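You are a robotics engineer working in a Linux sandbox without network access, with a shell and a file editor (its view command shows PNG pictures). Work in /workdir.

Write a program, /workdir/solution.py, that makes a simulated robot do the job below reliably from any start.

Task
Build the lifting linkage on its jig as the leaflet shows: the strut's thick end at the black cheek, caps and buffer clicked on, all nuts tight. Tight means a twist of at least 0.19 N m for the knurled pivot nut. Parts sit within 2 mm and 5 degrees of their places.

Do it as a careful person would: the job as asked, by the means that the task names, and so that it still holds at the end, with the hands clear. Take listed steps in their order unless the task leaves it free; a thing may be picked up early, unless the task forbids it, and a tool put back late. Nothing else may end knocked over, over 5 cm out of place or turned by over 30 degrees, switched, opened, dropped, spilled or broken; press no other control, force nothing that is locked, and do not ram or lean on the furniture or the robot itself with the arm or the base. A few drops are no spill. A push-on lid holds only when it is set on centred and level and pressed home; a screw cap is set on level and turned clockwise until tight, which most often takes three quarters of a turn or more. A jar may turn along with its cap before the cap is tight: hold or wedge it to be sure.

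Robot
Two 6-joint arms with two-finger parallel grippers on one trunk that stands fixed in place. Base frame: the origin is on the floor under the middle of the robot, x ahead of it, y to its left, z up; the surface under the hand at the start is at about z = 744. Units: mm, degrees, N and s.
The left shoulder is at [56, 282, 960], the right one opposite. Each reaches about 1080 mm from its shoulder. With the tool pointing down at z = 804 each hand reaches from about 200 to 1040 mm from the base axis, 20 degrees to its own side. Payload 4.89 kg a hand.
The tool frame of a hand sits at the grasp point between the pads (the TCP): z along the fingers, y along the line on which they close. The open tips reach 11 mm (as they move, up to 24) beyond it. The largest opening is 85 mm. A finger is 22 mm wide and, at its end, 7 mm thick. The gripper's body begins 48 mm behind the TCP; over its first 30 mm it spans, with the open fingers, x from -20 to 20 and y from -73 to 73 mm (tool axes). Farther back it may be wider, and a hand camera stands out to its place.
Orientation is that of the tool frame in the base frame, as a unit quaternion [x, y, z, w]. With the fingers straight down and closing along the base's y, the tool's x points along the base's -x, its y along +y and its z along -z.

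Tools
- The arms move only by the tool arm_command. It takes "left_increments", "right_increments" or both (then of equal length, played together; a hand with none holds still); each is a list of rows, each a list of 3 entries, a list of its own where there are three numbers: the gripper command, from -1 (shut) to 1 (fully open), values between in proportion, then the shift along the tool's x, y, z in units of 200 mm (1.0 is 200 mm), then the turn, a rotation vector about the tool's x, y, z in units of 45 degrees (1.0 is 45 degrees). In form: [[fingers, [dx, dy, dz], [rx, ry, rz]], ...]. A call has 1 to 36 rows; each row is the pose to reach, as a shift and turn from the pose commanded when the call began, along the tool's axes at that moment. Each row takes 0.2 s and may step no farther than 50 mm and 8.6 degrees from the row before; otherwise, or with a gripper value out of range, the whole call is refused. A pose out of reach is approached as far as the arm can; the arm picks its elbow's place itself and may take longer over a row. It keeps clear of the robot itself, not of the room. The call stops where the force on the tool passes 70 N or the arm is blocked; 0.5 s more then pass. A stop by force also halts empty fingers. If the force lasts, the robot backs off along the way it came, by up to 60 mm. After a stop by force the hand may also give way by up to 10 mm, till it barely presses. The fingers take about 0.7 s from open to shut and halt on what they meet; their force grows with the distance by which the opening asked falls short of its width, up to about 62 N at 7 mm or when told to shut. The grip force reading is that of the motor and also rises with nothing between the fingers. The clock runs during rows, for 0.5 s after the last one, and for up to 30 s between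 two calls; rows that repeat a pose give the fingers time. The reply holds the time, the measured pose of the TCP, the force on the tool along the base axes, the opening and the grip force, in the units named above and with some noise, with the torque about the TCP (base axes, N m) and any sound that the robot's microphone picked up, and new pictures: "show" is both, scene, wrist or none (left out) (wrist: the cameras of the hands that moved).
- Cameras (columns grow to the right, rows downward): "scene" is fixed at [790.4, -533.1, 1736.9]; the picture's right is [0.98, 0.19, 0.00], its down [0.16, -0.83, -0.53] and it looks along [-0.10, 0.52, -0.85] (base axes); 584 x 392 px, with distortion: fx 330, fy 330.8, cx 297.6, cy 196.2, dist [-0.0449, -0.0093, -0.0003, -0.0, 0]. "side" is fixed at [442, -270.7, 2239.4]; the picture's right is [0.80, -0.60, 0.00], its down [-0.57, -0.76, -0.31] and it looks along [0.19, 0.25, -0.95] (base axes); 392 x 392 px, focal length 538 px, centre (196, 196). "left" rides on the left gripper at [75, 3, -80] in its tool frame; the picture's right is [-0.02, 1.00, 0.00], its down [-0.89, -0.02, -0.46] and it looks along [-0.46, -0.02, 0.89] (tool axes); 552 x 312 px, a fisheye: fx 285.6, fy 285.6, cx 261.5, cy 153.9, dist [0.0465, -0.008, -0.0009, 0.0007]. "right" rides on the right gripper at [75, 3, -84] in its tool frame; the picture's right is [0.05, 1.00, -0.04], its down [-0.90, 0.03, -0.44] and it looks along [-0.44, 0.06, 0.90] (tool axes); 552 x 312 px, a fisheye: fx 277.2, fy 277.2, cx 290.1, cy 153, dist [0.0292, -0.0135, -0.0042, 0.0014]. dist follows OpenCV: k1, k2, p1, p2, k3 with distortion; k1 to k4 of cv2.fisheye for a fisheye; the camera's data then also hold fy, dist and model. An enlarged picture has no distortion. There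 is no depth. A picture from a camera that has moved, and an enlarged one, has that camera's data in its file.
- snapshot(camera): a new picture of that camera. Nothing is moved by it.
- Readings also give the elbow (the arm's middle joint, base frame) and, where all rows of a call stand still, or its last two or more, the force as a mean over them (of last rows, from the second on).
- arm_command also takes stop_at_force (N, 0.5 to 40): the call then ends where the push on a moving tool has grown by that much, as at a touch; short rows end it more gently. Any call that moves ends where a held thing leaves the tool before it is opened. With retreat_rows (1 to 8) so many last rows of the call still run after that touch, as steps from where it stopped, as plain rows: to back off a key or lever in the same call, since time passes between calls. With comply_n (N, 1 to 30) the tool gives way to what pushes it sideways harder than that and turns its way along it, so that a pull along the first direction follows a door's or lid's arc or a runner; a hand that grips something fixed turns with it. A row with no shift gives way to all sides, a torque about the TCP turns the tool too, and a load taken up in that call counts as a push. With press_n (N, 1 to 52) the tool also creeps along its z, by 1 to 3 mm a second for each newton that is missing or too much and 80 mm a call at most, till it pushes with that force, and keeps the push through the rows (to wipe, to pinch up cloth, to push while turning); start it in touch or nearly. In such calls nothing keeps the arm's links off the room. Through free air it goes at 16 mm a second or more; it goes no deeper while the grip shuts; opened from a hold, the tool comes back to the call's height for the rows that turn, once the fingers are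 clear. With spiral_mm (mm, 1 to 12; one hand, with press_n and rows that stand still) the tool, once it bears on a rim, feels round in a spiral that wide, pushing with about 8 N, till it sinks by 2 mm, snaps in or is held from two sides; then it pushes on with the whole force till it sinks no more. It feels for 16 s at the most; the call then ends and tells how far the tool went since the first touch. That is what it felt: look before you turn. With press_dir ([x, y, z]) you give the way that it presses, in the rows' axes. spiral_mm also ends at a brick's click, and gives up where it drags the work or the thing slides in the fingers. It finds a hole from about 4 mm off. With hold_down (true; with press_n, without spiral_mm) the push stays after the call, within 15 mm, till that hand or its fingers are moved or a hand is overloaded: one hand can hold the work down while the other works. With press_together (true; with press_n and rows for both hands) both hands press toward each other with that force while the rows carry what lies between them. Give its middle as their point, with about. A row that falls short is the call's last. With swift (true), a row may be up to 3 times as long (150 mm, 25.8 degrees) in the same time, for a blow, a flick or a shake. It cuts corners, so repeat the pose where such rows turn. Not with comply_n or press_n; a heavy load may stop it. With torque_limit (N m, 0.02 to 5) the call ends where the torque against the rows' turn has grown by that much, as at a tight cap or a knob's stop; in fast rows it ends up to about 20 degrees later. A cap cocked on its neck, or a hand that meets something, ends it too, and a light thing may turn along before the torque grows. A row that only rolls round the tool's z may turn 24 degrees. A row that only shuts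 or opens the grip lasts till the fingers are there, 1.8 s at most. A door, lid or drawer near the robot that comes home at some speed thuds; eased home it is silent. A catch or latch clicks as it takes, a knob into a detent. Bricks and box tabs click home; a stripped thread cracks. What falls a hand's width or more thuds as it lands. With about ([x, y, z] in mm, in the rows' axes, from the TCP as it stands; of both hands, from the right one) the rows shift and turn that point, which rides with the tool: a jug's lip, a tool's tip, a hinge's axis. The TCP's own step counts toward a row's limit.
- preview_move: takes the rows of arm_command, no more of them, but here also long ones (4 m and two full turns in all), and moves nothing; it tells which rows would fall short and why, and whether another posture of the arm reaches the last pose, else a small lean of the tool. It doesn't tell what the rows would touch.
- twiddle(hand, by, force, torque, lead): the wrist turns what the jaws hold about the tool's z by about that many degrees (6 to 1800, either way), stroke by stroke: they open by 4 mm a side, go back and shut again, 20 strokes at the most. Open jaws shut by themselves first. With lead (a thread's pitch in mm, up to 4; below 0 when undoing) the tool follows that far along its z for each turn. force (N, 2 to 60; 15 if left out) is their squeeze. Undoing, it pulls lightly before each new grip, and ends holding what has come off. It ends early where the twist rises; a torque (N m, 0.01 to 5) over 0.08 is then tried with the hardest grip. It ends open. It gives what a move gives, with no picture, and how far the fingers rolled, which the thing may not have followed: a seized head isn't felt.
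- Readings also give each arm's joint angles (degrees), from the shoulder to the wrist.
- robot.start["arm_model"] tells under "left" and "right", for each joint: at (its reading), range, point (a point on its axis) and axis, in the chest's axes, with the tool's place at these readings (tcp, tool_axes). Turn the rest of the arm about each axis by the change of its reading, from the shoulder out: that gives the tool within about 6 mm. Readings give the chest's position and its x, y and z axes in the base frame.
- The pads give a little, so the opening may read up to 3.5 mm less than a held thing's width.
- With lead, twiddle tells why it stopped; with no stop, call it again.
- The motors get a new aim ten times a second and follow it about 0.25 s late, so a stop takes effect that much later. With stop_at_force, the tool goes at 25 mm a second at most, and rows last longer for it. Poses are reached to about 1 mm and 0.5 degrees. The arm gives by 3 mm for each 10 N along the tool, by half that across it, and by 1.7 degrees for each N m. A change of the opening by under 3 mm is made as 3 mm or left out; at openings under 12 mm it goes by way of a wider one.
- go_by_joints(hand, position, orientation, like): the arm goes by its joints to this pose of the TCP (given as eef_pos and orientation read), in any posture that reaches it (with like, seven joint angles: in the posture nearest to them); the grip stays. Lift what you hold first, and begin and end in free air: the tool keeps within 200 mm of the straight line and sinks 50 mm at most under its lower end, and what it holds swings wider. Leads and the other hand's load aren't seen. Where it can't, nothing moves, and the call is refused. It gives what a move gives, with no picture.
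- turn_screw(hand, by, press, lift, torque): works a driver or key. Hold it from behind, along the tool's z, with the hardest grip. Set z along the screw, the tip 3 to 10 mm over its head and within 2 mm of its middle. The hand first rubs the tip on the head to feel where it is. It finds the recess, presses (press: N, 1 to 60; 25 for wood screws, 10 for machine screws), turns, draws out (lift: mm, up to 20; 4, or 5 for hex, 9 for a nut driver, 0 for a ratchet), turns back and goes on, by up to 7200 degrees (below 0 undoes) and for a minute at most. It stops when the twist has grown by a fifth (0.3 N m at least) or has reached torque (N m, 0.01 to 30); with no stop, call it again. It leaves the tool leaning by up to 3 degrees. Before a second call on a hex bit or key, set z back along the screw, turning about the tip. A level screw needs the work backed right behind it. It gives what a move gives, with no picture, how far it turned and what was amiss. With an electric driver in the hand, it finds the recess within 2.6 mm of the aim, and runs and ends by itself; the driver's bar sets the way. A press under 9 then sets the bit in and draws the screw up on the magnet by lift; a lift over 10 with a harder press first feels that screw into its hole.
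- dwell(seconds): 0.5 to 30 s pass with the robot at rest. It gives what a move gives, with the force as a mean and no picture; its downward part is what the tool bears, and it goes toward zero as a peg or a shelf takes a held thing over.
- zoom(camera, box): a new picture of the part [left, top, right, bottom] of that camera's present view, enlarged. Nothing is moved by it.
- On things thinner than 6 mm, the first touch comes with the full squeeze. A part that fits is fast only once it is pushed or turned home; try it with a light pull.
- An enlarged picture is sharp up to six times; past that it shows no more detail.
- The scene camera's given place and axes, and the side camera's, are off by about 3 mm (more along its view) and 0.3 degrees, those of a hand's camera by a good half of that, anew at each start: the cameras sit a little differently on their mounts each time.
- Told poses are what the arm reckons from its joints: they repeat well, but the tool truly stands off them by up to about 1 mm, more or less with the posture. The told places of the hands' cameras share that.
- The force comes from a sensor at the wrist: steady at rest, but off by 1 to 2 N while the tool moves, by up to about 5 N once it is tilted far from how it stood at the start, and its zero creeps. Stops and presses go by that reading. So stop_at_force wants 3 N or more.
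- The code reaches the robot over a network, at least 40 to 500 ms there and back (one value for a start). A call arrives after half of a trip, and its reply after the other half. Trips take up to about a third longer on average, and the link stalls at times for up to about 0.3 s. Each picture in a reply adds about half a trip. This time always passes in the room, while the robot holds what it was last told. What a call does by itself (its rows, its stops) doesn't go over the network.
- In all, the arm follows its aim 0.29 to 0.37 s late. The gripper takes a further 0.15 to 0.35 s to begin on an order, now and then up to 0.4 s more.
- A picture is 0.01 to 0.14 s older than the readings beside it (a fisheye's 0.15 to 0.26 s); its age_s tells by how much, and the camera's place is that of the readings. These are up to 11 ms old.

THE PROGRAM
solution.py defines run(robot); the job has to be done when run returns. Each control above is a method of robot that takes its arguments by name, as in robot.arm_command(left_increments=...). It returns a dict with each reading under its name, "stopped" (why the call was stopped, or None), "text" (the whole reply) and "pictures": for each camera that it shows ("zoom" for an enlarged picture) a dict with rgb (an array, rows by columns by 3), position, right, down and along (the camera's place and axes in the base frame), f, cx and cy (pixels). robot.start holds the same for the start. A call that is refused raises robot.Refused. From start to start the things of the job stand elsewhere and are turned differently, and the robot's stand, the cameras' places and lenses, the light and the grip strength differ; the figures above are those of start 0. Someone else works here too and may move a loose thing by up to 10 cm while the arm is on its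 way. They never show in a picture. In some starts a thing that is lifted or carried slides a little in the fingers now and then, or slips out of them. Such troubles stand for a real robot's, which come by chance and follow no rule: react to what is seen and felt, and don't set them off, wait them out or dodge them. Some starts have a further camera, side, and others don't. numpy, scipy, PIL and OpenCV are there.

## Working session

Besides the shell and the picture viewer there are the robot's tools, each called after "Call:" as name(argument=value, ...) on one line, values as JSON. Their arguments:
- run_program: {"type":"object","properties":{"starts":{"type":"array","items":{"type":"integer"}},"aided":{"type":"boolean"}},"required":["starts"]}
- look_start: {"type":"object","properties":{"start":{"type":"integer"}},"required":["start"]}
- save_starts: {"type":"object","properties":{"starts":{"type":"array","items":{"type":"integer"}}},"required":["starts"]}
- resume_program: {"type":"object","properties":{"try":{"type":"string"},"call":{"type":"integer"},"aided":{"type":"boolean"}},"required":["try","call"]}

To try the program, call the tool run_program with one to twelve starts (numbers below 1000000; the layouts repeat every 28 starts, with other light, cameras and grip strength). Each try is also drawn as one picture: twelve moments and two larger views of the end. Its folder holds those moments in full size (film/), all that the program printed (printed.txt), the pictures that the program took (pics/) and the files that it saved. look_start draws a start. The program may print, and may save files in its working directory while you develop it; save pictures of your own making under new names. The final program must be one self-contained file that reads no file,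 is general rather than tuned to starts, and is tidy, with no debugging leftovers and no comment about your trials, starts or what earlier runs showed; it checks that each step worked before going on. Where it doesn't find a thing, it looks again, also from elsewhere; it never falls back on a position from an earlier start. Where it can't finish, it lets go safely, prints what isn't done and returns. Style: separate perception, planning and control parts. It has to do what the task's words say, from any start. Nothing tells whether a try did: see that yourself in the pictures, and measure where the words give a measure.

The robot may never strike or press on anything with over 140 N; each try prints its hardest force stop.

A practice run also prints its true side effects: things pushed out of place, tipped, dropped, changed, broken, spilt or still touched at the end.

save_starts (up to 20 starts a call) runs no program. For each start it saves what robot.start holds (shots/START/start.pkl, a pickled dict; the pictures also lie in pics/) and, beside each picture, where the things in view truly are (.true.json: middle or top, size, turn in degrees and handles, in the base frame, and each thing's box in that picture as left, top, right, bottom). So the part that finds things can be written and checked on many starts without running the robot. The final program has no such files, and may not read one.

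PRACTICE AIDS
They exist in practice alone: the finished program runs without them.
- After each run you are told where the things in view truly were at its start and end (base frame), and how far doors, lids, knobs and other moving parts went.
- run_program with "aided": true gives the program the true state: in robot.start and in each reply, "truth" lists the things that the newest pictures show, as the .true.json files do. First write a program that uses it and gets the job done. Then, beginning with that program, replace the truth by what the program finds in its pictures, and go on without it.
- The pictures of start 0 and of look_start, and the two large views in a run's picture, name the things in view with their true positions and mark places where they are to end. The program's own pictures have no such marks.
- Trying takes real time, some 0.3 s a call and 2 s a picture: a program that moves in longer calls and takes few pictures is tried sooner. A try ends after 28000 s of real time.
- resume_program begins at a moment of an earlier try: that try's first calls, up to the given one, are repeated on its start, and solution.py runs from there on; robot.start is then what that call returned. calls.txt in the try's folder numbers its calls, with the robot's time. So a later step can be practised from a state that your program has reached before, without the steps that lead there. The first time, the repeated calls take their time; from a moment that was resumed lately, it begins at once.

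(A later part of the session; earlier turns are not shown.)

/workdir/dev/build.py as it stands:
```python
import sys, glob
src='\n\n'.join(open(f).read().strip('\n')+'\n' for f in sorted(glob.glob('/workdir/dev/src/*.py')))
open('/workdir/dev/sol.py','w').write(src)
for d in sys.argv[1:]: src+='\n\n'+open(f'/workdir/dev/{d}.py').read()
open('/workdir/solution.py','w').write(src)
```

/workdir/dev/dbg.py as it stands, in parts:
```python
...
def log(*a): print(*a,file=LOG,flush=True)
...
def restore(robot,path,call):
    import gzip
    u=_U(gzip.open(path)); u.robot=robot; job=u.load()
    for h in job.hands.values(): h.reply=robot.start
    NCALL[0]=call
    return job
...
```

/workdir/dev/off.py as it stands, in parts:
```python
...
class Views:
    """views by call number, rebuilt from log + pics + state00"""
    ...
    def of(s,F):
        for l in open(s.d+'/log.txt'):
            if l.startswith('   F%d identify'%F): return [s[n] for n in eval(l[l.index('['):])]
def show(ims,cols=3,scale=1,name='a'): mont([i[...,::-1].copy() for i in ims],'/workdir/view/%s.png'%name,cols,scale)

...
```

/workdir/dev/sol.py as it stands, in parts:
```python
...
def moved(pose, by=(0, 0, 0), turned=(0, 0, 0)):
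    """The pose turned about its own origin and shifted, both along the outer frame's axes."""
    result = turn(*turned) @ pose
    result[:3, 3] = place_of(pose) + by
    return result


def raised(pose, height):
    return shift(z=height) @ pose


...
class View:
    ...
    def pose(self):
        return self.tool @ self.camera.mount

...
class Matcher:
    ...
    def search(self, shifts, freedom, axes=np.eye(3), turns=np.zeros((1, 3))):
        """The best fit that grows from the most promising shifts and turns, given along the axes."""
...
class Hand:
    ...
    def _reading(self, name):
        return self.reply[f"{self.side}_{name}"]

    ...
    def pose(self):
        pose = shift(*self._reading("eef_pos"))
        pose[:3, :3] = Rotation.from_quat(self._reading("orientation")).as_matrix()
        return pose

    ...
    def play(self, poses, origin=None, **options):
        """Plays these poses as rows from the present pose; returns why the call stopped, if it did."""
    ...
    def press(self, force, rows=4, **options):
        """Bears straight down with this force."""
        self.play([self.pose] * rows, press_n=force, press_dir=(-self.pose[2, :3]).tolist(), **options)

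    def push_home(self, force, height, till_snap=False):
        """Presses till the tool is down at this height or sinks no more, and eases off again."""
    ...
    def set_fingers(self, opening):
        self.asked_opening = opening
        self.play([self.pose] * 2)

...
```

View /workdir/runs/036_start57/film.png

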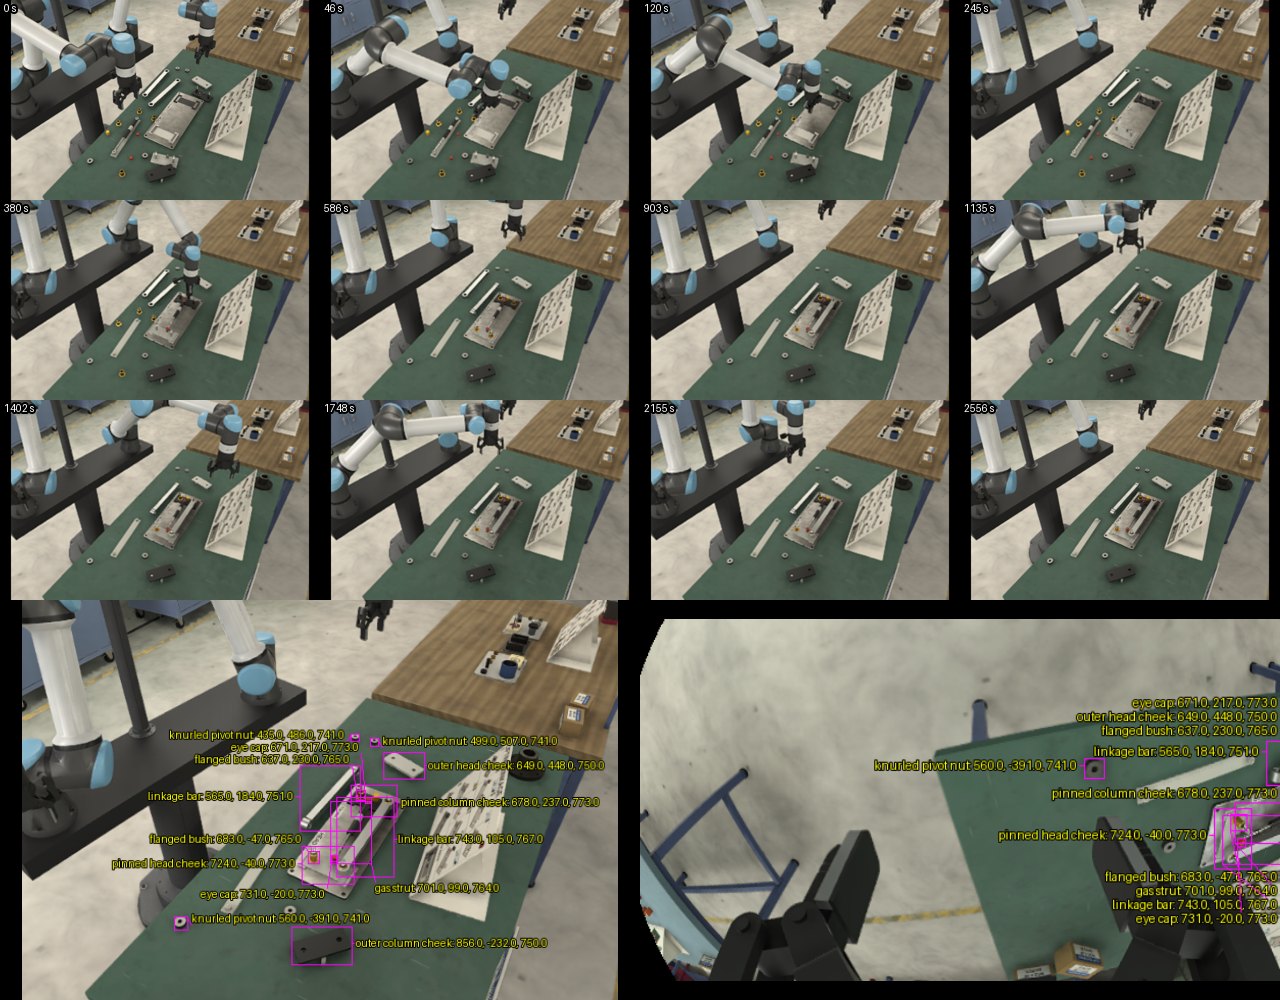

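```bash
cd /workdir && awk '/^SEAT 10 /,/^SEAT 11 /' runs/036_start57/log.txt | grep -v -E "o 8[45]\.|identify" | sed 's/ | stops so far.*//; s/stops so far.*//' | cut -c1-330 | tail -75; cat dev/off.py | head -40
```

```text
SEAT 10 linkage bar on the rear bushes call 285 cpu 69 {'snapshot': 3, 'arm_command': 384, 'zoom': 127} t= 518.6
TROUBLE Trouble ('there is no way to its seat',)
  #286 arm r rows 17  t 524.4 r3 p [421.5, -560.0, 1090.8] F [0.3, 0.3, -0.1] M [-0.03, 0.04, 0.05] o 26.5 0.1 
 LEG left linkage bar last cost 3.9 w 26 [531. 224. 736.] [ -0.   0. -87.] -> [743.4 105.8 756.1] [ -0.  -0. -81.]
   F134 locate sup 0.78 n 346 [-1.06 -0.08 -0.65] [ 0.31 -0.07 -0.14]
   F135 locate sup 0.80 n 258 [-0.01 -0.    0.04] [-0. -0. -0.]
  #290 arm l rows 8  t 532.6 r2 p [529.7, 224.1, 826.8] F [-0.8, 0.5, 0.1] M [-0.07, -0.12, -0.02] o 33.3 0.1 
   F136 locate sup 0.78 n 558 [0.09 0.08 0.24] [ 0.1  -0.08  0.03]
   F137 locate sup 0.83 n 212 [0.05 0.26 0.16] [ 0. -0.  0.]
  #293 arm l rows 5  t 535.2 r1 p [529.5, 223.0, 784.4] F [-0.9, 0.2, 0.6] M [-0.03, -0.15, 0.0] o 33.3 0.0 
   F138 locate sup 0.80 n 647 [ 0.02 -0.01 -0.02] [-0.01 -0.05  0.  ]
   F139 locate sup 0.90 n 89 [ 0.01  0.   -0.05] [-0. -0.  0.]
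  #296 arm l rows 6 {'stop_at_force': 6.0} t 538.0 r1 p [530.2, 223.8, 762.0] F [-1.1, 0.4, 0.5] M [-0.07, -0.17, -0.02] o 33.3 0.0 
  #297 arm l rows 2  t 539.9 r1 p [530.2, 223.8, 762.1] F [-0.7, 0.1, 0.3] M [0.07, -0.08, 0.05] o 26.0 80.3 
   F140 check_hold sup 0.69 n 52 [-0.    0.57  0.  ] [ 0.01 -0.37 -0.05]
  #299 arm l rows 5  t 542.0 r2 p [530.3, 223.4, 786.7] F [-1.1, 0.4, -5.1] M [-0.07, -0.17, -0.02] o 26.0 80.8 
   F141 check_hold sup 0.60 n 57 [-0.    0.06  0.  ] [-0.   -0.12 -0.05]
  #301 arm l rows 16  t 544.6 r2 p [628.4, 168.1, 851.5] F [-0.9, 0.5, 0.1] M [-0.08, -0.14, -0.02] o 0.0 59.2 
TROUBLE Trouble ('the left arm was stopped (stopped in row 8 (left hand): the held thing left the tool; the commanded pose is now the measured one)',)
  #302 arm l rows 2  t 546.5 r1 p [628.2, 167.9, 851.1] F [-1.2, 0.8, 0.1] M [-0.13, -0.17, -0.01] o 32.8 0.1 
  #303 arm l rows 5  t 548.3 r1 p [628.6, 168.0, 886.3] F [-1.0, 0.1, -0.2] M [-0.04, -0.15, -0.02] o 32.8 0.0 
   SUSPECTS 309 [[522.0, 309.0, 753.0], [548.0, 403.0, 743.0], [871.0, 172.0, 754.0], [569.0, 43.0, 734.0]]
   INSPECT linkage bar [519. 316. 736.] sup 0.44 n 972 tilt 2 z -0.9 True True True
   INSPECT linkage bar [547. 404. 743.] sup 0.31 n 1035 tilt 4 z -1.5 True True True
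   INSPECT linkage bar [869. 178. 766.] sup 0.30 n 1086 tilt 21 z 15.5 True True True
   INSPECT linkage bar [567.  41. 732.] sup 0.36 n 587 tilt 3 z -5.5 True False True
   SUSPECTS 358 [[363.0, 533.0, 734.0], [893.0, 181.0, 741.0], [574.0, 186.0, 744.0], [742.0, 104.0, 756.0]]
   INSPECT linkage bar [362. 532. 730.] sup 0.30 n 720 tilt 2 z -10.7 True False True
   INSPECT linkage bar [898. 187. 730.] sup 0.38 n 1086 tilt 4 z -11.4 True False True
   INSPECT linkage bar [560. 183. 743.] sup 0.38 n 1086 tilt 13 z 1.8 True True True
   INSPECT linkage bar [748. 102. 740.] sup 0.27 n 835 tilt 1 z 1.8 True False True
 LEG left linkage bar last cost 3.5 w 26 [431. 262. 736.] [ -0.   0. -80.] -> [743.4 105.8 756.1] [ -0.  -0. -81.]
   F150 locate sup 0.78 n 346 [-1.02 -0.13 -1.34] [ 0.53  0.07 -0.21]
   F151 locate sup 0.77 n 203 [-0.01 -0.    0.08] [-0. -0. -0.]
  #385 arm l rows 8  t 759.5 r2 p [430.3, 262.4, 826.9] F [-1.3, 0.4, 0.5] M [-0.06, -0.2, -0.01] o 33.3 0.0 
   F152 locate sup 0.63 n 559 [-0.   -0.28 -0.89] [-0.27 -0.07 -0.04]
   F153 locate sup 0.80 n 214 [-0.67  0.76  0.52] [0. 0. 0.]
  #388 arm l rows 5  t 762.0 r1 p [430.2, 261.9, 783.1] F [-1.1, 0.3, 0.4] M [-0.05, -0.18, 0.0] o 33.3 0.0 
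   F154 locate sup 0.63 n 649 [ 0.03 -0.46 -1.42] [-0.46 -0.13 -0.01]
   F155 locate sup 0.85 n 74 [-0.07 -0.03 -1.3 ] [ 0.  0. -0.]
  #391 arm l rows 6 {'stop_at_force': 6.0} t 764.8 r1 p [430.3, 261.7, 759.3] F [-1.5, 0.5, 0.7] M [-0.08, -0.24, 0.01] o 33.3 0.0 
  #392 arm l rows 2  t 766.7 r1 p [430.2, 261.7, 759.5] F [-2.0, 0.0, 0.5] M [0.06, -0.25, 0.01] o 26.0 81.0 
   F156 check_hold sup 0.65 n 58 [-0.   -0.04 -0.  ] [ 0.   -0.17  0.22]
  #394 arm l rows 5  t 768.8 r2 p [430.0, 261.8, 784.8] F [-1.3, 0.6, -4.7] M [-0.1, -0.21, -0.02] o 26.0 81.0 
   F157 check_hold sup 0.64 n 58 [-0.  0. -0.] [ 0.   -0.01 -0.01]
  #396 arm l rows 20  t 774.0 r5 p [742.3, 103.8, 850.4] F [-1.7, 0.4, -4.3] M [-0.07, -0.26, -0.01] o 26.0 80.4 
   F158 check_hold sup 0.73 n 57 [-0.   -0.12 -0.  ] [ 0.01  0.65 -0.27]
   F159 locate_jig sup 0.69 n 795 [ 0.19  0.15 -0.  ] [ 0.   -0.   -0.02]
  #400 arm l rows 5  t 777.0 r2 p [742.8, 105.6, 808.5] F [-1.4, 0.8, -4.0] M [-0.13, -0.21, -0.01] o 26.0 80.8 
  #401 arm l rows 3  t 778.4 r1 p [742.0, 105.0, 808.1] F [-1.3, 0.8, -3.9] M [-0.11, -0.21, -0.01] o 26.0 80.8 
  #402 arm l rows 3  t 779.8 r1 p [742.0, 105.0, 807.6] F [-1.2, 0.4, -4.0] M [-0.06, -0.2, -0.01] o 26.0 80.6 
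   gap 25.07
  #403 arm l rows 7 {'stop_at_force': 8.0} t 781.3 r3 p [743.0, 105.3, 802.0] F [-1.4, -0.1, -2.1] M [-0.01, -0.2, 0.0] o 26.0 80.9 
   gap 19.47
  #404 arm l rows 15 {'press_n': 52.0, 'press_dir': [0.02, -0.0, 1.0]} t 785.1 r10 p [743.7, 104.2, 795.6] F [-13.6, 3.6, 47.6] M [0.15, 0.19, -0.01] o 26.0 80.6 
  #405 arm l rows 12 {'press_n': 52.0, 'press_dir': [0.01, -0.0, 1.0]} t 788.3 r8 p [743.8, 104.2, 795.5] F [-13.5, 3.8, 47.4] M [0.11, 0.17, 0.0] o 26.0 80.7 
  #406 arm l rows 4 {'press_n': 2.0, 'press_dir': [0.01, -0.0, 1.0]} t 789.9 r4 p [743.2, 104.7, 795.5] F [0.5, -1.9, -1.5] M [0.06, -0.26, 0.04] o 26.0 80.5 
   gap 12.97
   gap 12.97
  #407 arm l rows 2  t 791.3 r2 p [742.7, 105.2, 795.3] F [-1.1, 0.4, 0.4] M [-0.07, -0.19, -0.01] o 33.3 0.1 
  #408 arm l rows 5  t 793.1 r1 p [742.5, 105.4, 830.1] F [-1.4, 0.4, 0.2] M [-0.06, -0.21, -0.03] o 33.3 0.1 
  #409 arm l rows 10  t 796.0 r2 p [728.1, 217.0, 837.2] F [-1.3, 0.1, 0.7] M [-0.01, -0.19, 0.01] o 0.0 60.3 
  #410 arm l rows 9 {'stop_at_force': 6.0} t 798.3 r2 p [728.2, 216.7, 816.5] F [-1.0, 0.1, 1.5] M [-0.03, -0.13, 0.01] o 0.0 59.5 
  #411 arm l rows 12 {'press_n': 52.0, 'press_dir': [0.14, 0.0, 0.99]} t 801.5 r7 p [728.0, 217.2, 803.8] F [-11.2, 2.7, 52.7] M [0.22, 0.43, 0.0] o 0.0 70.6 
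  #412 arm l rows 6 {'press_n': 52.0, 'press_dir': [0.14, -0.01, 0.99]} t 803.5 r5 p [728.2, 217.1, 803.8] F [-11.4, 2.4, 52.8] M [0.25, 0.41, 0.02] o 0.0 70.8 
  #413 arm l rows 4 {'press_n': 2.0, 'press_dir': [0.14, -0.01, 0.99]} t 805.1 r4 p [728.0, 217.2, 804.3] F [0.1, 1.6, 3.8] M [-0.01, -0.16, -0.01] o 0.0 59.5 
  #414 arm l rows 5  t 806.9 r2 p [728.0, 217.1, 848.3] F [-1.1, 0.4, 0.5] M [-0.07, -0.16, -0.01] o 0.0 59.2 
  #415 arm l rows 14  t 810.6 r3 p [420.8, 558.9, 1091.0] F [-0.8, 0.5, 0.0] M [-0.07, -0.14, -0.01] o 0.0 59.7 
  #416 arm r rows 21  t 816.9 r4 p [757.3, -6.2, 836.0] F [0.5, 0.0, 0.2] M [0.0, 0.06, 0.03] o 0.0 58.8 
  #417 arm r rows 9 {'stop_at_force': 6.0} t 819.2 r2 p [757.8, -5.5, 815.5] F [0.1, 0.5, 1.5] M [-0.08, 0.07, 0.07] o 0.0 59.3 
  #418 arm r rows 11 {'press_n': 52.0, 'press_dir': [-0.14, 0.0, 0.99]} t 822.2 r8 p [758.3, -5.9, 803.2] F [-13.9, -6.9, 50.9] M [-0.55, 0.19, 0.05] o 0.0 71.1 
  #419 arm r rows 4 {'press_n': 2.0, 'press_dir': [-0.13, -0.0, 0.99]} t 823.8 r5 p [758.3, -5.6, 803.6] F [0.1, -0.3, 3.2] M [-0.1, 0.1, 0.04] o 0.0 58.9 
  #420 arm r rows 5  t 825.6 r3 p [758.0, -6.0, 848.0] F [0.5, -0.1, -0.4] M [0.03, 0.09, 0.03] o 0.0 59.1 
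   pushed [ 1.35 -0.38] False
SEAT 11 linkage bar on the front bushes call 420 cpu 118 {'snapshot': 3, 'arm_command': 605, 'zoom': 183} t= 825.6
from load import *
import sol, gzip
cv2.setNumThreads(1)
sol.log=print
class U(pickle.Unpickler):
    def persistent_load(s,i): return None if i[0]=='robot' else getattr(sol,i[1]) if i[0]=='cls' else [k for k in KINDS if k.name==i[1]][0]
def unp(run,name):
    r=U(gzip.open('/workdir/runs/%s/%s.pkl'%(run,name))).load(); sc=r[0] if isinstance(r,tuple) else r.scene
    if not hasattr(sc,'leeway') or sc.leeway.min()==0:
        top=np.zeros(sc.room.shape,np.uint8); cv2.fillConvexPoly(top,cv2.convexHull(np.int32(np.argwhere(sc.room>0)[::50,::-1])),1); sc.leeway=inland((top>0)&(sc.relief<50))-inland(top==0)-inland(sc.relief>50)
    return r
import re,os
class Views:
    """views by call number, rebuilt from log + pics + state00"""
    def __init__(s,run):
        s.d='/workdir/runs/'+run; s.job=unp(run,'state00'); arm={}
        for l in open(s.d+'/log.txt'):
            m=re.match(r'  #(\d+) \w+ (\w) .* o ([-\d.]+) ',l)
            if m: arm[int(m[1])]=('left' if m[2]=='l' else 'right',float(m[3]))
        s.info={}; k=0; last=None
        for n in range(1,max(arm)+4):
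            if n in arm: last=arm[n]
            else: k+=1; s.info[n]=(k,last)
    def __getitem__(s,n):
        k,(side,o)=s.info[n]; f=sorted(glob.glob(s.d+'/pics/*_zoom.json'),key=lambda f:int(f.split('/')[-1].split('_')[0]))[k-3][:-5]
        pic=json.load(open(f+'.json')); pic['rgb']=cv2.imread(f+'.png')[...,::-1].copy()
        v=View(pic,s.job.hands[side].camera,o); v.n=n; return v
    def of(s,F):
        for l in open(s.d+'/log.txt'):
            if l.startswith('   F%d identify'%F): return [s[n] for n in eval(l[l.index('['):])]
def show(ims,cols=3,scale=1,name='a'): mont([i[...,::-1].copy() for i in ims],'/workdir/view/%s.png'%name,cols,scale)

def survey_of(W,n):
    sc,kind,ns,corner,size,_=unp(W.d.split('/')[-1],'scene%03d'%n); return sc,kind,Survey([W[k] for k in ns],corner,size)
```

```bash
cd /workdir; n=$(grep -n "hardest at" runs/036_start57/log.txt | head -1 | cut -d: -f1); sed -n "$((n-14)),$((n+12))p" runs/036_start57/log.txt | cut -c1-420; echo ======; n=$(grep -n "hardest at" runs/036_start61/log.txt | head -1 | cut -d: -f1); sed -n "$((n-4)),$((n+3))p" runs/036_start61/log.txt | cut -c1-420; cd dev && python3 - <<'EOF'
from off import *
W=Views('036_start57')
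show([v.rgb for v in W.of(160)],3,0.8)
EOF
```

```text
   F74 check_hold sup 0.81 n 107 [-0.31 -0.13  0.09] [-0.24  0.2  -0.  ]
  #190 arm l rows 5  t 368.9 r2 p [495.3, -216.6, 788.4] F [-0.3, 0.3, -0.4] M [-0.03, -0.05, -0.03] o 18.7 81.2 
   F75 check_hold sup 0.78 n 117 [-0.01  0.04 -0.  ] [-0.22  0.   -0.  ]
   F76 check_hold sup 0.78 n 117 [ 0.03  0.04 -0.05] [-0.22  0.05 -0.  ]
  #192 arm l rows 34  t 376.9 r8 p [677.9, 250.5, 832.8] F [-0.2, 0.2, 0.1] M [-0.04, -0.04, -0.02] o 18.7 80.1 
   F77 check_hold sup 0.79 n 117 [ 0.  0. -0.] [-0.14  0.04 -0.  ]
   F78 check_hold sup 0.79 n 117 [ 0.04  0.   -0.03] [-0.14  0.12 -0.  ]
   F79 locate_jig sup 0.66 n 484 [ 0.44 -0.57 -0.  ] [-0.    0.    0.06]
  #195 arm l rows 5  t 379.6 r2 p [675.4, 250.7, 792.7] F [-0.4, 0.3, 0.5] M [-0.05, -0.05, -0.02] o 18.7 80.7 
  #196 arm l rows 3  t 380.9 r2 p [676.7, 250.7, 793.5] F [-0.4, 0.3, 0.3] M [-0.05, -0.07, -0.02] o 18.7 80.9 
  #197 arm l rows 3  t 382.4 r1 p [675.9, 249.7, 792.8] F [-0.5, 0.7, 0.3] M [-0.1, -0.08, -0.02] o 18.7 80.5 
   gap 11.57
  #198 arm l rows 4 {'stop_at_force': 8.0} t 383.9 r2 p [676.1, 249.9, 789.3] F [-0.4, 0.5, 0.4] M [-0.08, -0.07, -0.02] o 18.7 80.6 stopped in row 4 (left hand): the force on the tool changed by as much as was asked; the commanded pose now lies on the row's line, as far along as the tool got
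   gap 8.07
  #199 arm l rows 10 {'press_n': 52.0, 'press_dir': [0.01, 0.0, 1.0]} t 385.5 r3 p [676.1, 250.4, 781.2] F [-3.0, 0.8, 2.9] M [0.05, 0.03, -0.03] o 18.7 80.5 heard: snap | stops so far: 1, the hardest at 115 N | stopped in row 5 (left hand): the force on the tool passed its limit at 115 N (the readings are from after the stop); the commanded pose is now the measured one
  #200 arm l rows 4 {'press_n': 2.0, 'press_dir': [0.01, -0.0, 1.0]} t 387.1 r3 p [676.1, 250.5, 781.2] F [-1.4, 0.2, 3.2] M [0.08, 0.05, -0.03] o 18.7 81.2 stops so far: 1, the hardest at 115 N
   gap -0.03
   gap -0.03
  #201 arm l rows 2  t 388.7 r2 p [676.1, 250.7, 780.1] F [-0.5, 0.0, 0.6] M [0.0, -0.08, -0.02] o 26.5 0.0 stops so far: 1, the hardest at 115 N
  #202 arm l rows 5  t 390.5 r1 p [676.3, 250.6, 815.5] F [-0.7, 0.3, -0.2] M [-0.06, -0.1, -0.03] o 26.5 0.0 stops so far: 1, the hardest at 115 N
   F80 locate_jig sup 0.64 n 438 [ 0.07 -0.2   0.  ] [0.   0.   0.05]
   F81 looks_seated sup 0.85 n 117 [ 0.03 -0.06  0.59] [ 0.09  0.09 -0.  ]
SEAT 6 flanged bush on the rear column pin call 204 cpu 60 {'snapshot': 3, 'arm_command': 274, 'zoom': 93} t= 390.5
TROUBLE Trouble ('there is no way to its seat',)
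 LEG left flanged bush last cost 6.5 w 19 [517.   7. 735.] [ 0.  0. -0.] -> [720.7 243.9 752.9] [-0. -0. -6.]
  #205 arm l rows 11  t 396.0 r3 p [516.9, 6.5, 832.2] F [-0.6, 1.0, 0.5] M [-0.14, -0.09, -0.02] o 26.5 0.0 stops so far: 1, the hardest at 115 N
   F82 locate sup 0.86 n 186 [-2.46 -1.02  0.04] [-0. -0. -0.]
======
  #296 arm l rows 3  t 558.6 r6 p [776.4, 114.8, 802.1] F [-0.6, -0.6, 0.7] M [0.1, -0.05, 0.0] o 18.9 54.8 
   gap 12.08
  #297 arm l rows 4 {'stop_at_force': 8.0} t 560.2 r2 p [776.0, 114.7, 798.4] F [-1.8, -0.1, 2.2] M [0.02, -0.16, 0.01] o 18.9 54.8 stopped in row 4 (left hand): the force on the tool changed by as much as was asked; the commanded pose now lies on the row's line, as far along as the tool got
   gap 8.38
  #298 arm l rows 10 {'press_n': 52.0, 'press_dir': [0.0, 0.0, 1.0]} t 562.6 r4 p [775.7, 113.9, 788.6] F [-2.3, 1.3, 5.3] M [-0.04, -0.13, -0.08] o 18.9 54.6 heard: snap | stops so far: 1, the hardest at 77 N | stopped in row 9 (left hand): the force on the tool passed its limit at 77 N (the readings are from after the stop); the commanded pose is now the measured one
  #299 arm l rows 4 {'press_n': 2.0, 'press_dir': [0.01, 0.01, 1.0]} t 564.4 r4 p [775.7, 114.0, 788.5] F [-0.7, 0.8, 2.6] M [-0.15, -0.08, -0.24] o 18.9 54.3 stops so far: 1, the hardest at 77 N
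   gap -1.52
   gap -1.52
```

View /workdir/view/a.png

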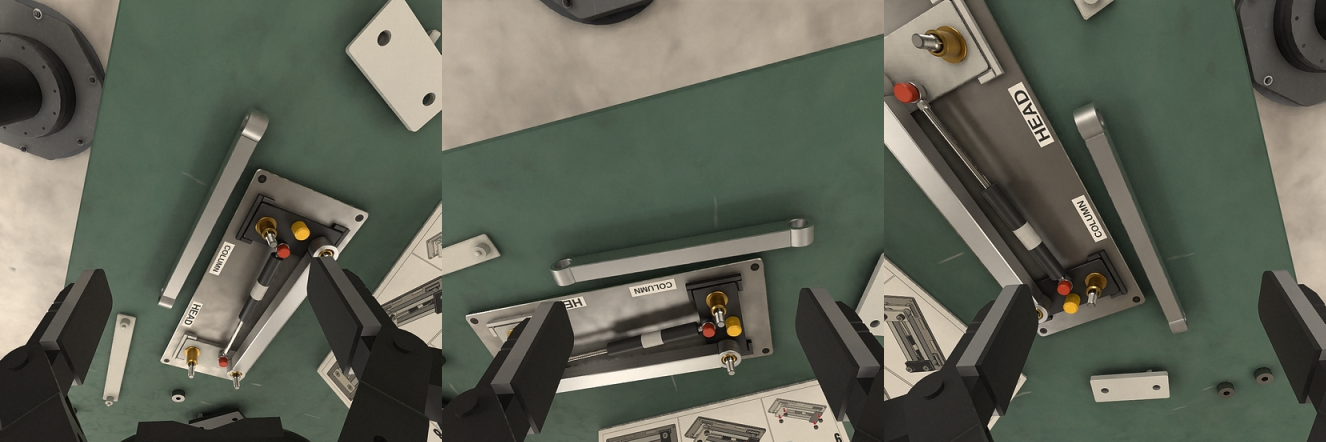

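```bash
cd /workdir
python3 - <<'EOF'
import glob,re,numpy as np
G={}
for f in sorted(glob.glob('runs/0*/log.txt')):
    L=open(f).read().split('\n'); kind=None; gap=None; seat=None
    for i,l in enumerate(L):
        if l.startswith(' LEG'): kind=' '.join(l.split()[2:4]).replace(' last','').replace(' stop','')
        if l.startswith('   gap'):
            gap=float(l.split()[1])
            if "'stop_at_force': 8.0" in L[i-1]: G.setdefault(kind,[]).append(gap)
        if 'passed its limit' in l:
            print(f[5:-8],kind,'gap',gap,re.search(r'\{.*?\}',l)[0][:16] if '{' in l else '',re.search(r'limit at (\d+)',l)[1],re.search(r' o \S+ \S+',l)[0])
for k,v in G.items(): print(k,len(v),dict(zip(*[a.tolist() for a in np.unique(np.round(v).astype(int),return_counts=True)])))
EOF
grep -h -B2 -A3 "spiral" runs/0*/log.txt | cut -c1-330 | head -40
```

```text
021_start10 buffer gap 7.87 {'press_n': 52.0 85  o 18.9 79.4
027_start32 buffer gap 8.36 {'press_n': 52.0 89  o 18.9 65.4
031_start43 linkage bar gap 2.65 {'press_n': 52.0 70  o 0.0 42.6
036_start57 buffer gap 8.07 {'press_n': 52.0 115  o 18.7 80.5
036_start61 buffer gap 8.38 {'press_n': 52.0 77  o 18.9 54.6
linkage bar 115 {0: 1, 1: 3, 5: 1, 6: 1, 12: 2, 13: 1, 14: 1, 15: 4, 16: 6, 17: 22, 18: 18, 19: 28, 20: 17, 21: 5, 22: 1, 23: 1, 24: 1, 30: 2}
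outer column 55 {-1: 12, 0: 40, 1: 1, 2: 1, 6: 1}
outer head 54 {-1: 10, 0: 40, 1: 2, 5: 1, 16: 1}
knurled pivot 167 {7: 1, 8: 56, 9: 88, 10: 10, 11: 1, 12: 2, 13: 5, 14: 4}
pinned column 64 {-1: 3, 0: 43, 1: 1, 3: 3, 4: 6, 5: 8}
pinned head 66 {-1: 2, 0: 45, 2: 2, 3: 1, 4: 7, 5: 7, 6: 2}
gas strut 64 {-2: 2, -1: 18, 0: 19, 1: 17, 2: 2, 3: 1, 8: 1, 11: 2, 14: 2}
eye cap 123 {-1: 4, 0: 37, 1: 55, 2: 8, 3: 9, 4: 7, 5: 3}
buffer 59 {0: 3, 1: 22, 2: 15, 7: 3, 8: 15, 9: 1}
flanged bush 235 {-1: 26, 0: 176, 1: 30, 31: 2, 32: 1}
  #115 arm l rows 5 {'stop_at_force': 8} t 222.8 p [719.2, 46.5, 792.2] F [0.5, 0.1, 4.8] M [0.65, 0.14, 0.01] o 18.7 55.1 
   gap 1.80
  #116 arm l rows 4 {'press_n': 15, 'press_dir': [-0.0, 0.0, 1.0], 'spiral_mm': 3} t 240.0 p [720.5, 49.8, 791.2] F [-4.5, 1.7, 7.3] M [-0.03, 0.14, -0.65] o 18.7 54.3 the left tool went since the first touch: [1.1, 3.4, -1.2]
   gap 4.18
  #117 arm l rows 6 {'press_n': 2, 'press_dir': [0.11, -0.0, 0.99]} t 242.2 p [719.4, 50.0, 790.9] F [-3.0, 0.6, -1.5] M [-0.28, 0.05, -0.53] o 18.7 54.8 
  #118 arm l rows 2  t 244.1 p [721.1, 50.8, 790.9] F [0.0, 0.8, 0.1] M [-0.12, -0.01, -0.01] o 25.7 0.1 
--
  #285 arm l rows 7 {'stop_at_force': 8} t 542.6 p [764.2, 14.3, 812.8] F [-0.1, -0.3, -2.0] M [-0.23, -0.03, -0.01] o 26.1 54.4 stopped in row 5 (left hand): the force on the tool changed by as much as was asked; the commanded pose now lies on the row's line, as far along as the tool got
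   gap 20.18
  #286 arm l rows 4 {'press_n': 15, 'press_dir': [-0.01, 0.01, 1.0], 'spiral_mm': 3} t 557.0 p [763.9, 14.5, 810.6] F [-1.4, -0.4, -1.8] M [-0.04, -0.11, 0.04] o 26.1 54.5 the left tool went since the first touch: [-0.5, -0.1, -1.8] | stopped in row 4 (left hand): it sank and bears again, or is held from two sides; the commanded
   gap 18.00
  #287 arm l rows 6 {'press_n': 2, 'press_dir': [-0.0, 0.02, 1.0]} t 559.2 p [763.8, 14.5, 810.6] F [-0.7, -0.1, -2.3] M [0.0, -0.09, 0.03] o 26.1 54.8 
  #288 arm l rows 2  t 561.3 p [763.8, 14.5, 810.6] F [0.2, -0.1, 0.0] M [0.0, 0.03, -0.02] o 33.1 0.0 
--
  #314 arm l rows 7 {'stop_at_force': 8} t 594.1 p [679.8, 18.9, 812.1] F [0.1, 0.3, -3.4] M [-0.17, 0.01, 0.0] o 26.1 55.1 stopped in row 4 (left hand): the force on the tool changed by as much as was asked; the commanded pose now lies on the row's line, as far along as the tool got
   gap 20.00
  #315 arm l rows 4 {'press_n': 15, 'press_dir': [-0.01, 0.0, 1.0], 'spiral_mm': 3} t 608.4 p [679.2, 19.6, 810.4] F [0.2, 0.3, -2.2] M [-0.07, 0.03, -0.05] o 26.1 54.8 the left tool went since the first touch: [-0.8, 1.3, -1.4] | stopped in row 4 (left hand): it sank and bears again, or is held from two sides; the commanded pos
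   gap 18.32
  #316 arm l rows 6 {'press_n': 2, 'press_dir': [-0.01, 0.02, 1.0]} t 610.7 p [679.2, 19.6, 810.4] F [0.1, 0.4, -2.6] M [0.01, 0.03, -0.02] o 26.1 54.4 
  #317 arm l rows 2  t 612.5 p [679.2, 19.5, 810.4] F [0.1, 0.2, -0.3] M [-0.05, 0.01, -0.01] o 33.1 0.1 
--
  #337 arm r rows 7 {'stop_at_force': 8} t 649.6 p [728.4, 156.7, 825.5] F [-0.4, -0.4, 0.8] M [0.14, -0.14, 0.03] o 56.2 53.7 stopped in row 6 (right hand): the force on the tool changed by as much as was asked; the commanded pose now lies on the row's line, as far along as the tool got
   gap 17.27
  #338 arm r rows 4 {'press_n': 15, 'press_dir': [0.01, -0.0, 1.0], 'spiral_mm': 3} t 667.3 p [726.2, 156.2, 824.2] F [1.5, 2.2, 6.8] M [0.1, 0.13, 0.27] o 56.2 54.0 the right tool went since the first touch: [-1.6, -0.1, -1.0]
   gap 15.97
  #339 arm r rows 6 {'press_n': 2, 'press_dir': [0.01, 0.0, 1.0]} t 669.5 p [726.0, 155.7, 824.3] F [-0.1, 1.6, 1.5] M [0.18, -0.1, 0.11] o 56.2 53.6 
  #340 arm r rows 2  t 672.9 p [726.0, 155.8, 824.3] F [-1.1, -1.0, -0.5] M [0.17, -0.15, 0.0] o 63.2 0.1 
--
  #359 arm l rows 7 {'stop_at_force': 8} t 710.2 p [713.8, -123.1, 827.2] F [0.4, -0.3, 1.6] M [-0.01, 0.1, 0.01] o 56.2 54.5 stopped in row 5 (left hand): the force on the tool changed by as much as was asked; the commanded pose now lies on the row's line, as far along as the tool got
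   gap 18.04
  #360 arm l rows 4 {'press_n': 15, 'press_dir': [-0.01, 0.01, 1.0], 'spiral_mm': 3} t 727.8 p [712.8, -122.0, 826.2] F [5.9, 2.3, 5.0] M [-0.09, 0.09, -0.2] o 56.2 54.0 the left tool went since the first touch: [-1.1, 1.2, -0.7]
   gap 17.04
  #361 arm l rows 6 {'press_n': 2, 'press_dir': [-0.03, 0.01, 1.0]} t 730.1 p [712.7, -122.0, 826.2] F [6.2, -0.8, 1.3] M [-0.03, -0.08, -0.09] o 56.2 54.1 
  #362 arm l rows 2  t 732.6 p [712.7, -122.0, 826.2] F [0.3, 0.5, -0.1] M [-0.08, 0.03, -0.01] o 63.2 0.2 
--
  #527 arm l rows 8 {'stop_at_force': 8.0} t 911.9 r4 p [785.8, -119.7, 824.4] F [-1.2, -2.7, 8.3] M [0.44, 0.2, -0.25] o 26.0 67.2 stopped in row 4 (left hand): the force on the tool changed by as much as was asked; the commanded pose now lies on the row's line, as far along as the tool got
   gap 30.03
  #528 arm l rows 4 {'press_n': 12.0, 'press_dir': [-0.03, 0.0, 1.0], 'spiral_mm': 4.0} t 923.6 r34 p [786.6, -117.8, 812.8] F [0.5, 0.1, -2.3] M [0.04, 0.08, 0.0] o 26.0 67.9 the left tool went since the first touch: [1.4, 2.0, -12.0] | stopped in row 4 (left hand): it sank and bears again, or is held from two sides; the comman
   gap 18.64
  #529 arm l rows 15 {'press_n': 52.0, 'press_dir': [-0.14, 0.01, 0.99]} t 927.3 r13 p [786.7, -117.8, 812.7] F [-10.5, 6.1, 45.6] M [0.35, 0.51, 0.05] o 26.0 67.1 
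```

```bash
cd /workdir && cat > dev/drv.py <<'EOF'
def go(robot):
    job=restore(robot,'/workdir/runs/036_start57/state05.pkl',198)
    h=min(job.hands.values(),key=lambda h:h.pose[2,3]); h.asked_opening=0; z=h.pose[2,3]
    h.press(12,spiral_mm=4); log('sank',z-h.pose[2,3])
    if z-h.pose[2,3]>2: h.push_home(52,z-8.2)
    else: h.push_home(25,z-8.2)
    log('sank',z-h.pose[2,3])
    h.set_fingers(26); h.go(raised(h.pose,40))
EOF
python3 dev/build.py dbg drv; grep -n -B3 "passed its limit" runs/027_start32/log.txt | cut -c1-140; awk '/^SEAT 5 /,/^SEAT 6 /' runs/027_start39/log.txt | grep -A1 "': 8.0" | cut -c1-140
```

```text
241-   gap 8.36
242-  #199 arm r rows 10 {'press_n': 52.0, 'press_dir': [0.01, -0.0, 1.0]} t 356.1 r4 p [763.8, 92.0, 796.9] F [-13.8, -5.3, 50.8] M [-0.37,
243-  #200 arm r rows 10 {'press_n': 52.0, 'press_dir': [0.01, -0.0, 1.0]} t 358.8 r4 p [764.6, 92.3, 795.7] F [-10.7, -4.1, 50.2] M [-0.33,
244:  #201 arm r rows 9 {'press_n': 52.0, 'press_dir': [0.01, 0.0, 1.0]} t 360.4 r2 p [764.0, 92.2, 787.8] F [-4.3, -0.6, 0.8] M [-0.16, -0.
  #207 arm l rows 4 {'stop_at_force': 8.0} t 379.9 r1 p [766.4, 249.4, 798.4] F [-0.5, -0.5, 0.6] M [0.05, -0.01, 0.02] o 18.8 64.5 stopped 
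   gap 8.45
--
  #217 arm l rows 4 {'stop_at_force': 8.0} t 394.3 r2 p [765.5, 250.2, 791.8] F [-1.8, -2.1, 5.5] M [-0.09, -0.03, 0.0] o 18.8 64.6 
   gap 1.85
```

Call:
resume_program(try="036_start57", call=198)

```text
start 57: the program ran to its end; ended at 396 s after 6 calls; force stops 0; side effects: the hand isn't clear of lk column low; picture: runs/037_start57/film.png
truly, at the start (base frame, mm): pinned column cheek middle [714.0, 351.0, 763.0], turned -91.0 degrees; outer column cheek middle [856.0, -232.0, 750.0], turned 149.0 degrees; flanged bush middle [515.0, 6.0, 747.0], turned 33.0 degrees; flanged bush middle [613.0, 14.0, 747.0], turned 164.0 degrees; pinned head cheek middle [824.0, -162.0, 763.0], turned -66.0 degrees; outer head cheek middle [649.0, 448.0, 750.0], turned 82.0 degrees; flanged bush middle [491.0, -134.0, 747.0], turned 153.0 degrees; flanged bush middle [722.0, -341.0, 747.0], turned -104.0 degrees; gas strut middle [584.0, -171.0, 755.0], turned -74.0 degrees; linkage bar middle [430.0, 262.0, 746.0], turned -80.0 degrees; linkage bar middle [530.0, 223.0, 746.0], turned -87.0 degrees; eye cap middle [619.0, -123.0, 739.0], turned -89.0 degrees; knurled pivot nut middle [435.0, 486.0, 741.0], turned -74.0 degrees; knurled pivot nut middle [499.0, 507.0, 741.0], turned -75.0 degrees; eye cap middle [694.0, -252.0, 739.0], turned 117.0 degrees; knurled pivot nut middle [560.0, -391.0, 741.0], turned 135.0 degrees
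truly, at the end (base frame, mm): pinned column cheek middle [678.0, 236.0, 773.0], turned -81.0 degrees; outer column cheek middle [856.0, -232.0, 750.0], turned 149.0 degrees; flanged bush middle [515.0, 6.0, 747.0], turned 33.0 degrees; flanged bush middle [613.0, 14.0, 747.0], turned 164.0 degrees; pinned head cheek middle [723.0, -39.0, 773.0], turned -81.0 degrees; outer head cheek middle [649.0, 448.0, 750.0], turned 82.0 degrees; flanged bush middle [491.0, -134.0, 747.0], turned 153.0 degrees; flanged bush middle [722.0, -341.0, 747.0], turned -104.0 degrees; gas strut middle [701.0, 99.0, 764.0], turned -76.0 degrees; linkage bar middle [430.0, 262.0, 746.0], turned -80.0 degrees; linkage bar middle [530.0, 223.0, 746.0], turned -87.0 degrees; eye cap middle [671.0, 217.0, 773.0], turned -169.0 degrees; knurled pivot nut middle [435.0, 486.0, 741.0], turned -74.0 degrees; knurled pivot nut middle [499.0, 507.0, 741.0], turned -75.0 degrees; eye cap middle [730.0, -20.0, 773.0], turned 81.0 degrees; knurled pivot nut middle [560.0, -391.0, 741.0], turned 135.0 degrees
```

```bash
cd /workdir && cut -c1-330 runs/037_start57/log.txt; awk '/^SEAT 5 /,/^SEAT 6 /' runs/027_start32/log.txt | grep -A1 "': 8.0" | cut -c1-140
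```

```text
  #199 arm l rows 4 {'press_n': 12.0, 'press_dir': [0.01, 0.0, 1.0], 'spiral_mm': 4.0} t 387.0 r5 p [675.8, 249.9, 782.8] F [-0.4, 0.5, 1.0] M [0.0, -0.04, -0.01] o 18.7 80.4 the left tool went since the first touch: [-0.1, -0.3, -6.4] | stopped in row 4 (left hand): it sank and bears again, or is held from two sides; the comman
sank 6.600000000000023
  #200 arm l rows 6 {'press_n': 52.0, 'press_dir': [0.01, -0.0, 1.0]} t 389.0 r3 p [676.2, 250.0, 782.4] F [-14.7, 3.1, 52.5] M [0.01, 0.37, -0.01] o 18.7 80.6 
  #201 arm l rows 6 {'press_n': 52.0, 'press_dir': [0.01, -0.0, 1.0]} t 391.0 r3 p [676.4, 250.0, 782.4] F [-14.0, 2.8, 50.2] M [0.04, 0.36, 0.0] o 18.7 80.5 
  #202 arm l rows 4 {'press_n': 2.0, 'press_dir': [0.01, -0.0, 1.0]} t 392.6 r2 p [676.5, 250.1, 782.8] F [-0.6, 0.5, 3.1] M [-0.05, 0.01, -0.01] o 18.7 80.5 
sank 6.600000000000023
  #203 arm l rows 2  t 394.2 r1 p [676.8, 250.1, 781.8] F [-0.5, 0.4, 0.4] M [-0.05, -0.07, -0.01] o 26.5 0.1 
  #204 arm l rows 3  t 395.6 r1 p [676.3, 250.1, 822.1] F [-0.6, 0.7, 0.2] M [-0.1, -0.09, -0.02] o 26.5 0.0 
END real 16 cpu 1 mem 123
  #198 arm r rows 4 {'stop_at_force': 8.0} t 353.4 r2 p [763.8, 91.7, 797.2] F [-1.4, 0.5, 0.6] M [-0.11, -0.07, 0.0] o 18.5 65.7 stopped in
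   gap 8.36
```

```bash
cd /workdir && cat > dev/drv.py <<'EOF'
def go(robot):
    job=restore(robot,'/workdir/runs/036_start57/state05.pkl',198)
    h=min(job.hands.values(),key=lambda h:h.pose[2,3]); h.asked_opening=0; z=h.pose[2,3]
    h.press(12,spiral_mm=4); log('sank',z-h.pose[2,3])
    h.press(52,6)
    for _ in range(3):
        F=np.array(h._reading('contact_force'))
        h.play([moved(h.pose,F*(.2,.2,0))]*3)
    h.press(52,6)
    for _ in range(3):
        if h.heard_snap: break
        h.play([raised(h.pose,-2)]*3)
    h.press(2)
    log('sank',z-h.pose[2,3])
    h.set_fingers(26); h.go(raised(h.pose,60))
EOF
python3 dev/build.py dbg drv
```

```text
(no output)
```

Call:
resume_program(try="036_start57", call=198)

```text
start 57: the program ran to its end; ended at 400 s after 9 calls; force stops 0; side effects: none; picture: runs/038_start57/film.png
truly, at the start (base frame, mm): pinned column cheek middle [714.0, 351.0, 763.0], turned -91.0 degrees; outer column cheek middle [856.0, -232.0, 750.0], turned 149.0 degrees; flanged bush middle [515.0, 6.0, 747.0], turned 33.0 degrees; flanged bush middle [613.0, 14.0, 747.0], turned 164.0 degrees; pinned head cheek middle [824.0, -162.0, 763.0], turned -66.0 degrees; outer head cheek middle [649.0, 448.0, 750.0], turned 82.0 degrees; flanged bush middle [491.0, -134.0, 747.0], turned 153.0 degrees; flanged bush middle [722.0, -341.0, 747.0], turned -104.0 degrees; gas strut middle [584.0, -171.0, 755.0], turned -74.0 degrees; linkage bar middle [430.0, 262.0, 746.0], turned -80.0 degrees; linkage bar middle [530.0, 223.0, 746.0], turned -87.0 degrees; eye cap middle [619.0, -123.0, 739.0], turned -89.0 degrees; knurled pivot nut middle [435.0, 486.0, 741.0], turned -74.0 degrees; knurled pivot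 nut middle [499.0, 507.0, 741.0], turned -75.0 degrees; eye cap middle [694.0, -252.0, 739.0], turned 117.0 degrees; knurled pivot nut middle [560.0, -391.0, 741.0], turned 135.0 degrees
truly, at the end (base frame, mm): pinned column cheek middle [677.0, 237.0, 773.0], turned -81.0 degrees; outer column cheek middle [856.0, -232.0, 750.0], turned 149.0 degrees; flanged bush middle [515.0, 6.0, 747.0], turned 33.0 degrees; flanged bush middle [613.0, 14.0, 747.0], turned 164.0 degrees; pinned head cheek middle [723.0, -39.0, 773.0], turned -81.0 degrees; outer head cheek middle [649.0, 448.0, 750.0], turned 82.0 degrees; flanged bush middle [491.0, -134.0, 747.0], turned 153.0 degrees; flanged bush middle [722.0, -341.0, 747.0], turned -104.0 degrees; gas strut middle [700.0, 99.0, 764.0], turned -76.0 degrees; linkage bar middle [430.0, 262.0, 746.0], turned -80.0 degrees; linkage bar middle [530.0, 223.0, 746.0], turned -87.0 degrees; eye cap middle [671.0, 218.0, 773.0], turned -169.0 degrees; knurled pivot nut middle [435.0, 486.0, 741.0], turned -74.0 degrees; knurled pivot nut middle [499.0, 507.0, 741.0], turned -75.0 degrees; eye cap middle [730.0, -20.0, 773.0], turned 81.0 degrees; knurled pivot nut middle [560.0, -391.0, 741.0], turned 135.0 degrees
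```

```bash
cd /workdir && cut -c1-230 runs/038_start57/log.txt
```

```text
  #199 arm l rows 4 {'press_n': 12.0, 'press_dir': [0.01, 0.0, 1.0], 'spiral_mm': 4.0} t 386.9 r4 p [676.4, 250.5, 782.8] F [-0.8, 0.3, 1.2] M [-0.02, -0.09, -0.01] o 18.7 80.4 the left tool went since the first touch: [0.5, 0.2, 
sank 6.600000000000023
  #200 arm l rows 6 {'press_n': 52.0, 'press_dir': [0.01, -0.0, 1.0]} t 388.9 r3 p [676.5, 250.4, 782.5] F [-15.2, 2.6, 52.4] M [0.06, 0.32, 0.0] o 18.7 80.2 
  #201 arm l rows 3  t 390.3 r2 p [676.0, 250.5, 781.4] F [-7.5, 2.1, 49.4] M [0.0, 0.23, 0.07] o 18.7 80.5 heard: snap
  #202 arm l rows 3  t 391.7 r2 p [675.9, 250.5, 781.4] F [-3.5, -0.7, 48.2] M [-0.04, 0.12, 0.15] o 18.7 80.5 
  #203 arm l rows 3  t 393.1 r2 p [675.8, 250.5, 781.4] F [-1.1, 0.5, 47.9] M [-0.01, 0.11, 0.22] o 18.7 80.9 
  #204 arm l rows 6 {'press_n': 52.0, 'press_dir': [0.02, 0.01, 1.0]} t 395.1 r3 p [675.8, 250.5, 781.4] F [-2.3, 0.8, 52.2] M [0.0, 0.12, 0.26] o 18.7 80.9 
  #205 arm l rows 4 {'press_n': 2.0, 'press_dir': [0.02, 0.01, 1.0]} t 396.7 r3 p [675.0, 250.9, 781.6] F [8.0, -1.3, 3.2] M [0.0, -0.21, 0.27] o 18.7 80.5 
sank 7.7999999999999545
  #206 arm l rows 2  t 398.7 r2 p [675.0, 250.8, 781.6] F [-0.6, 0.3, 0.5] M [-0.03, -0.09, -0.01] o 26.5 0.1 
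  #207 arm l rows 4  t 400.3 r1 p [672.2, 251.5, 839.5] F [-0.4, 0.1, -0.3] M [-0.02, -0.06, -0.03] o 26.5 0.1 
END real 22 cpu 1 mem 123
```

```bash
cd /workdir
python3 - <<'EOF'
import glob,re,numpy as np
for f in sorted(glob.glob('runs/0[23]*/log.txt')):
    L=open(f).read().split('\n'); kind=None
    for i,l in enumerate(L):
        if l.startswith(' LEG'): kind=' '.join(l.split()[2:4])
        if l.startswith('   gap') and "'stop_at_force': 8.0" in L[i-1]:
            g=float(l.split()[1])
            if kind=='eye cap' and g>3.4 or kind=='linkage bar' and g>20.4 or kind=='gas strut' and g>5:
                z0=float(re.search(r'p \[.*?, .*?, (.*?)\]',L[i-1])[1]); out=[]
                for m in L[i+1:i+8]:
                    if 'press_n' in m: out.append('%s:%.1f%s'%(re.search(r"press_n': (\d+)",m)[1],g-z0+float(re.search(r'p \[.*?, .*?, (.*?)\]',m)[1]),'*' if 'snap' in m else ''))
                print(f[5:-8],kind,g,out)
EOF
```

```text
020_start17 linkage bar 29.63 ['52:22.4', '52:22.3', '2:27.3']
020_start17 linkage bar 30.03 ['12:18.4', '52:18.3', '2:18.3']
020_start4 gas strut 8.39 ['15:4.4', '15:4.4', '2:5.6']
021_start13 linkage bar 21.42 ['52:0.1', '2:0.1']
021_start2 eye cap 4.31 ['52:0.0*', '2:0.2']
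021_start8 eye cap 3.63 ['52:-0.8*', '2:-0.7']
023_start1 linkage bar 20.74 ['52:6.6', '52:0.4', '2:0.5']
025_start17 gas strut 11.28 ['15:4.1', '15:4.1', '2:4.3']
027_start37 gas strut 13.89 ['15:13.7', '2:13.7']
027_start37 gas strut 14.04 ['12:0.3']
027_start37 eye cap 3.76 ['52:-1.5', '2:-1.2']
027_start39 eye cap 3.69 ['52:-0.8*', '2:-0.6']
031_start40 gas strut 10.99 ['15:-2.1', '2:-2.0']
031_start42 eye cap 4.64 ['52:-0.1*', '2:0.0']
031_start42 linkage bar 21.38 ['52:14.9', '52:14.7', '2:14.9']
031_start44 linkage bar 21.74 ['52:15.4', '52:15.3', '2:15.5']
036_start58 eye cap 3.43 ['52:-0.5*', '2:-0.4']
036_start59 eye cap 4.65 ['52:0.4*', '2:0.6']
```

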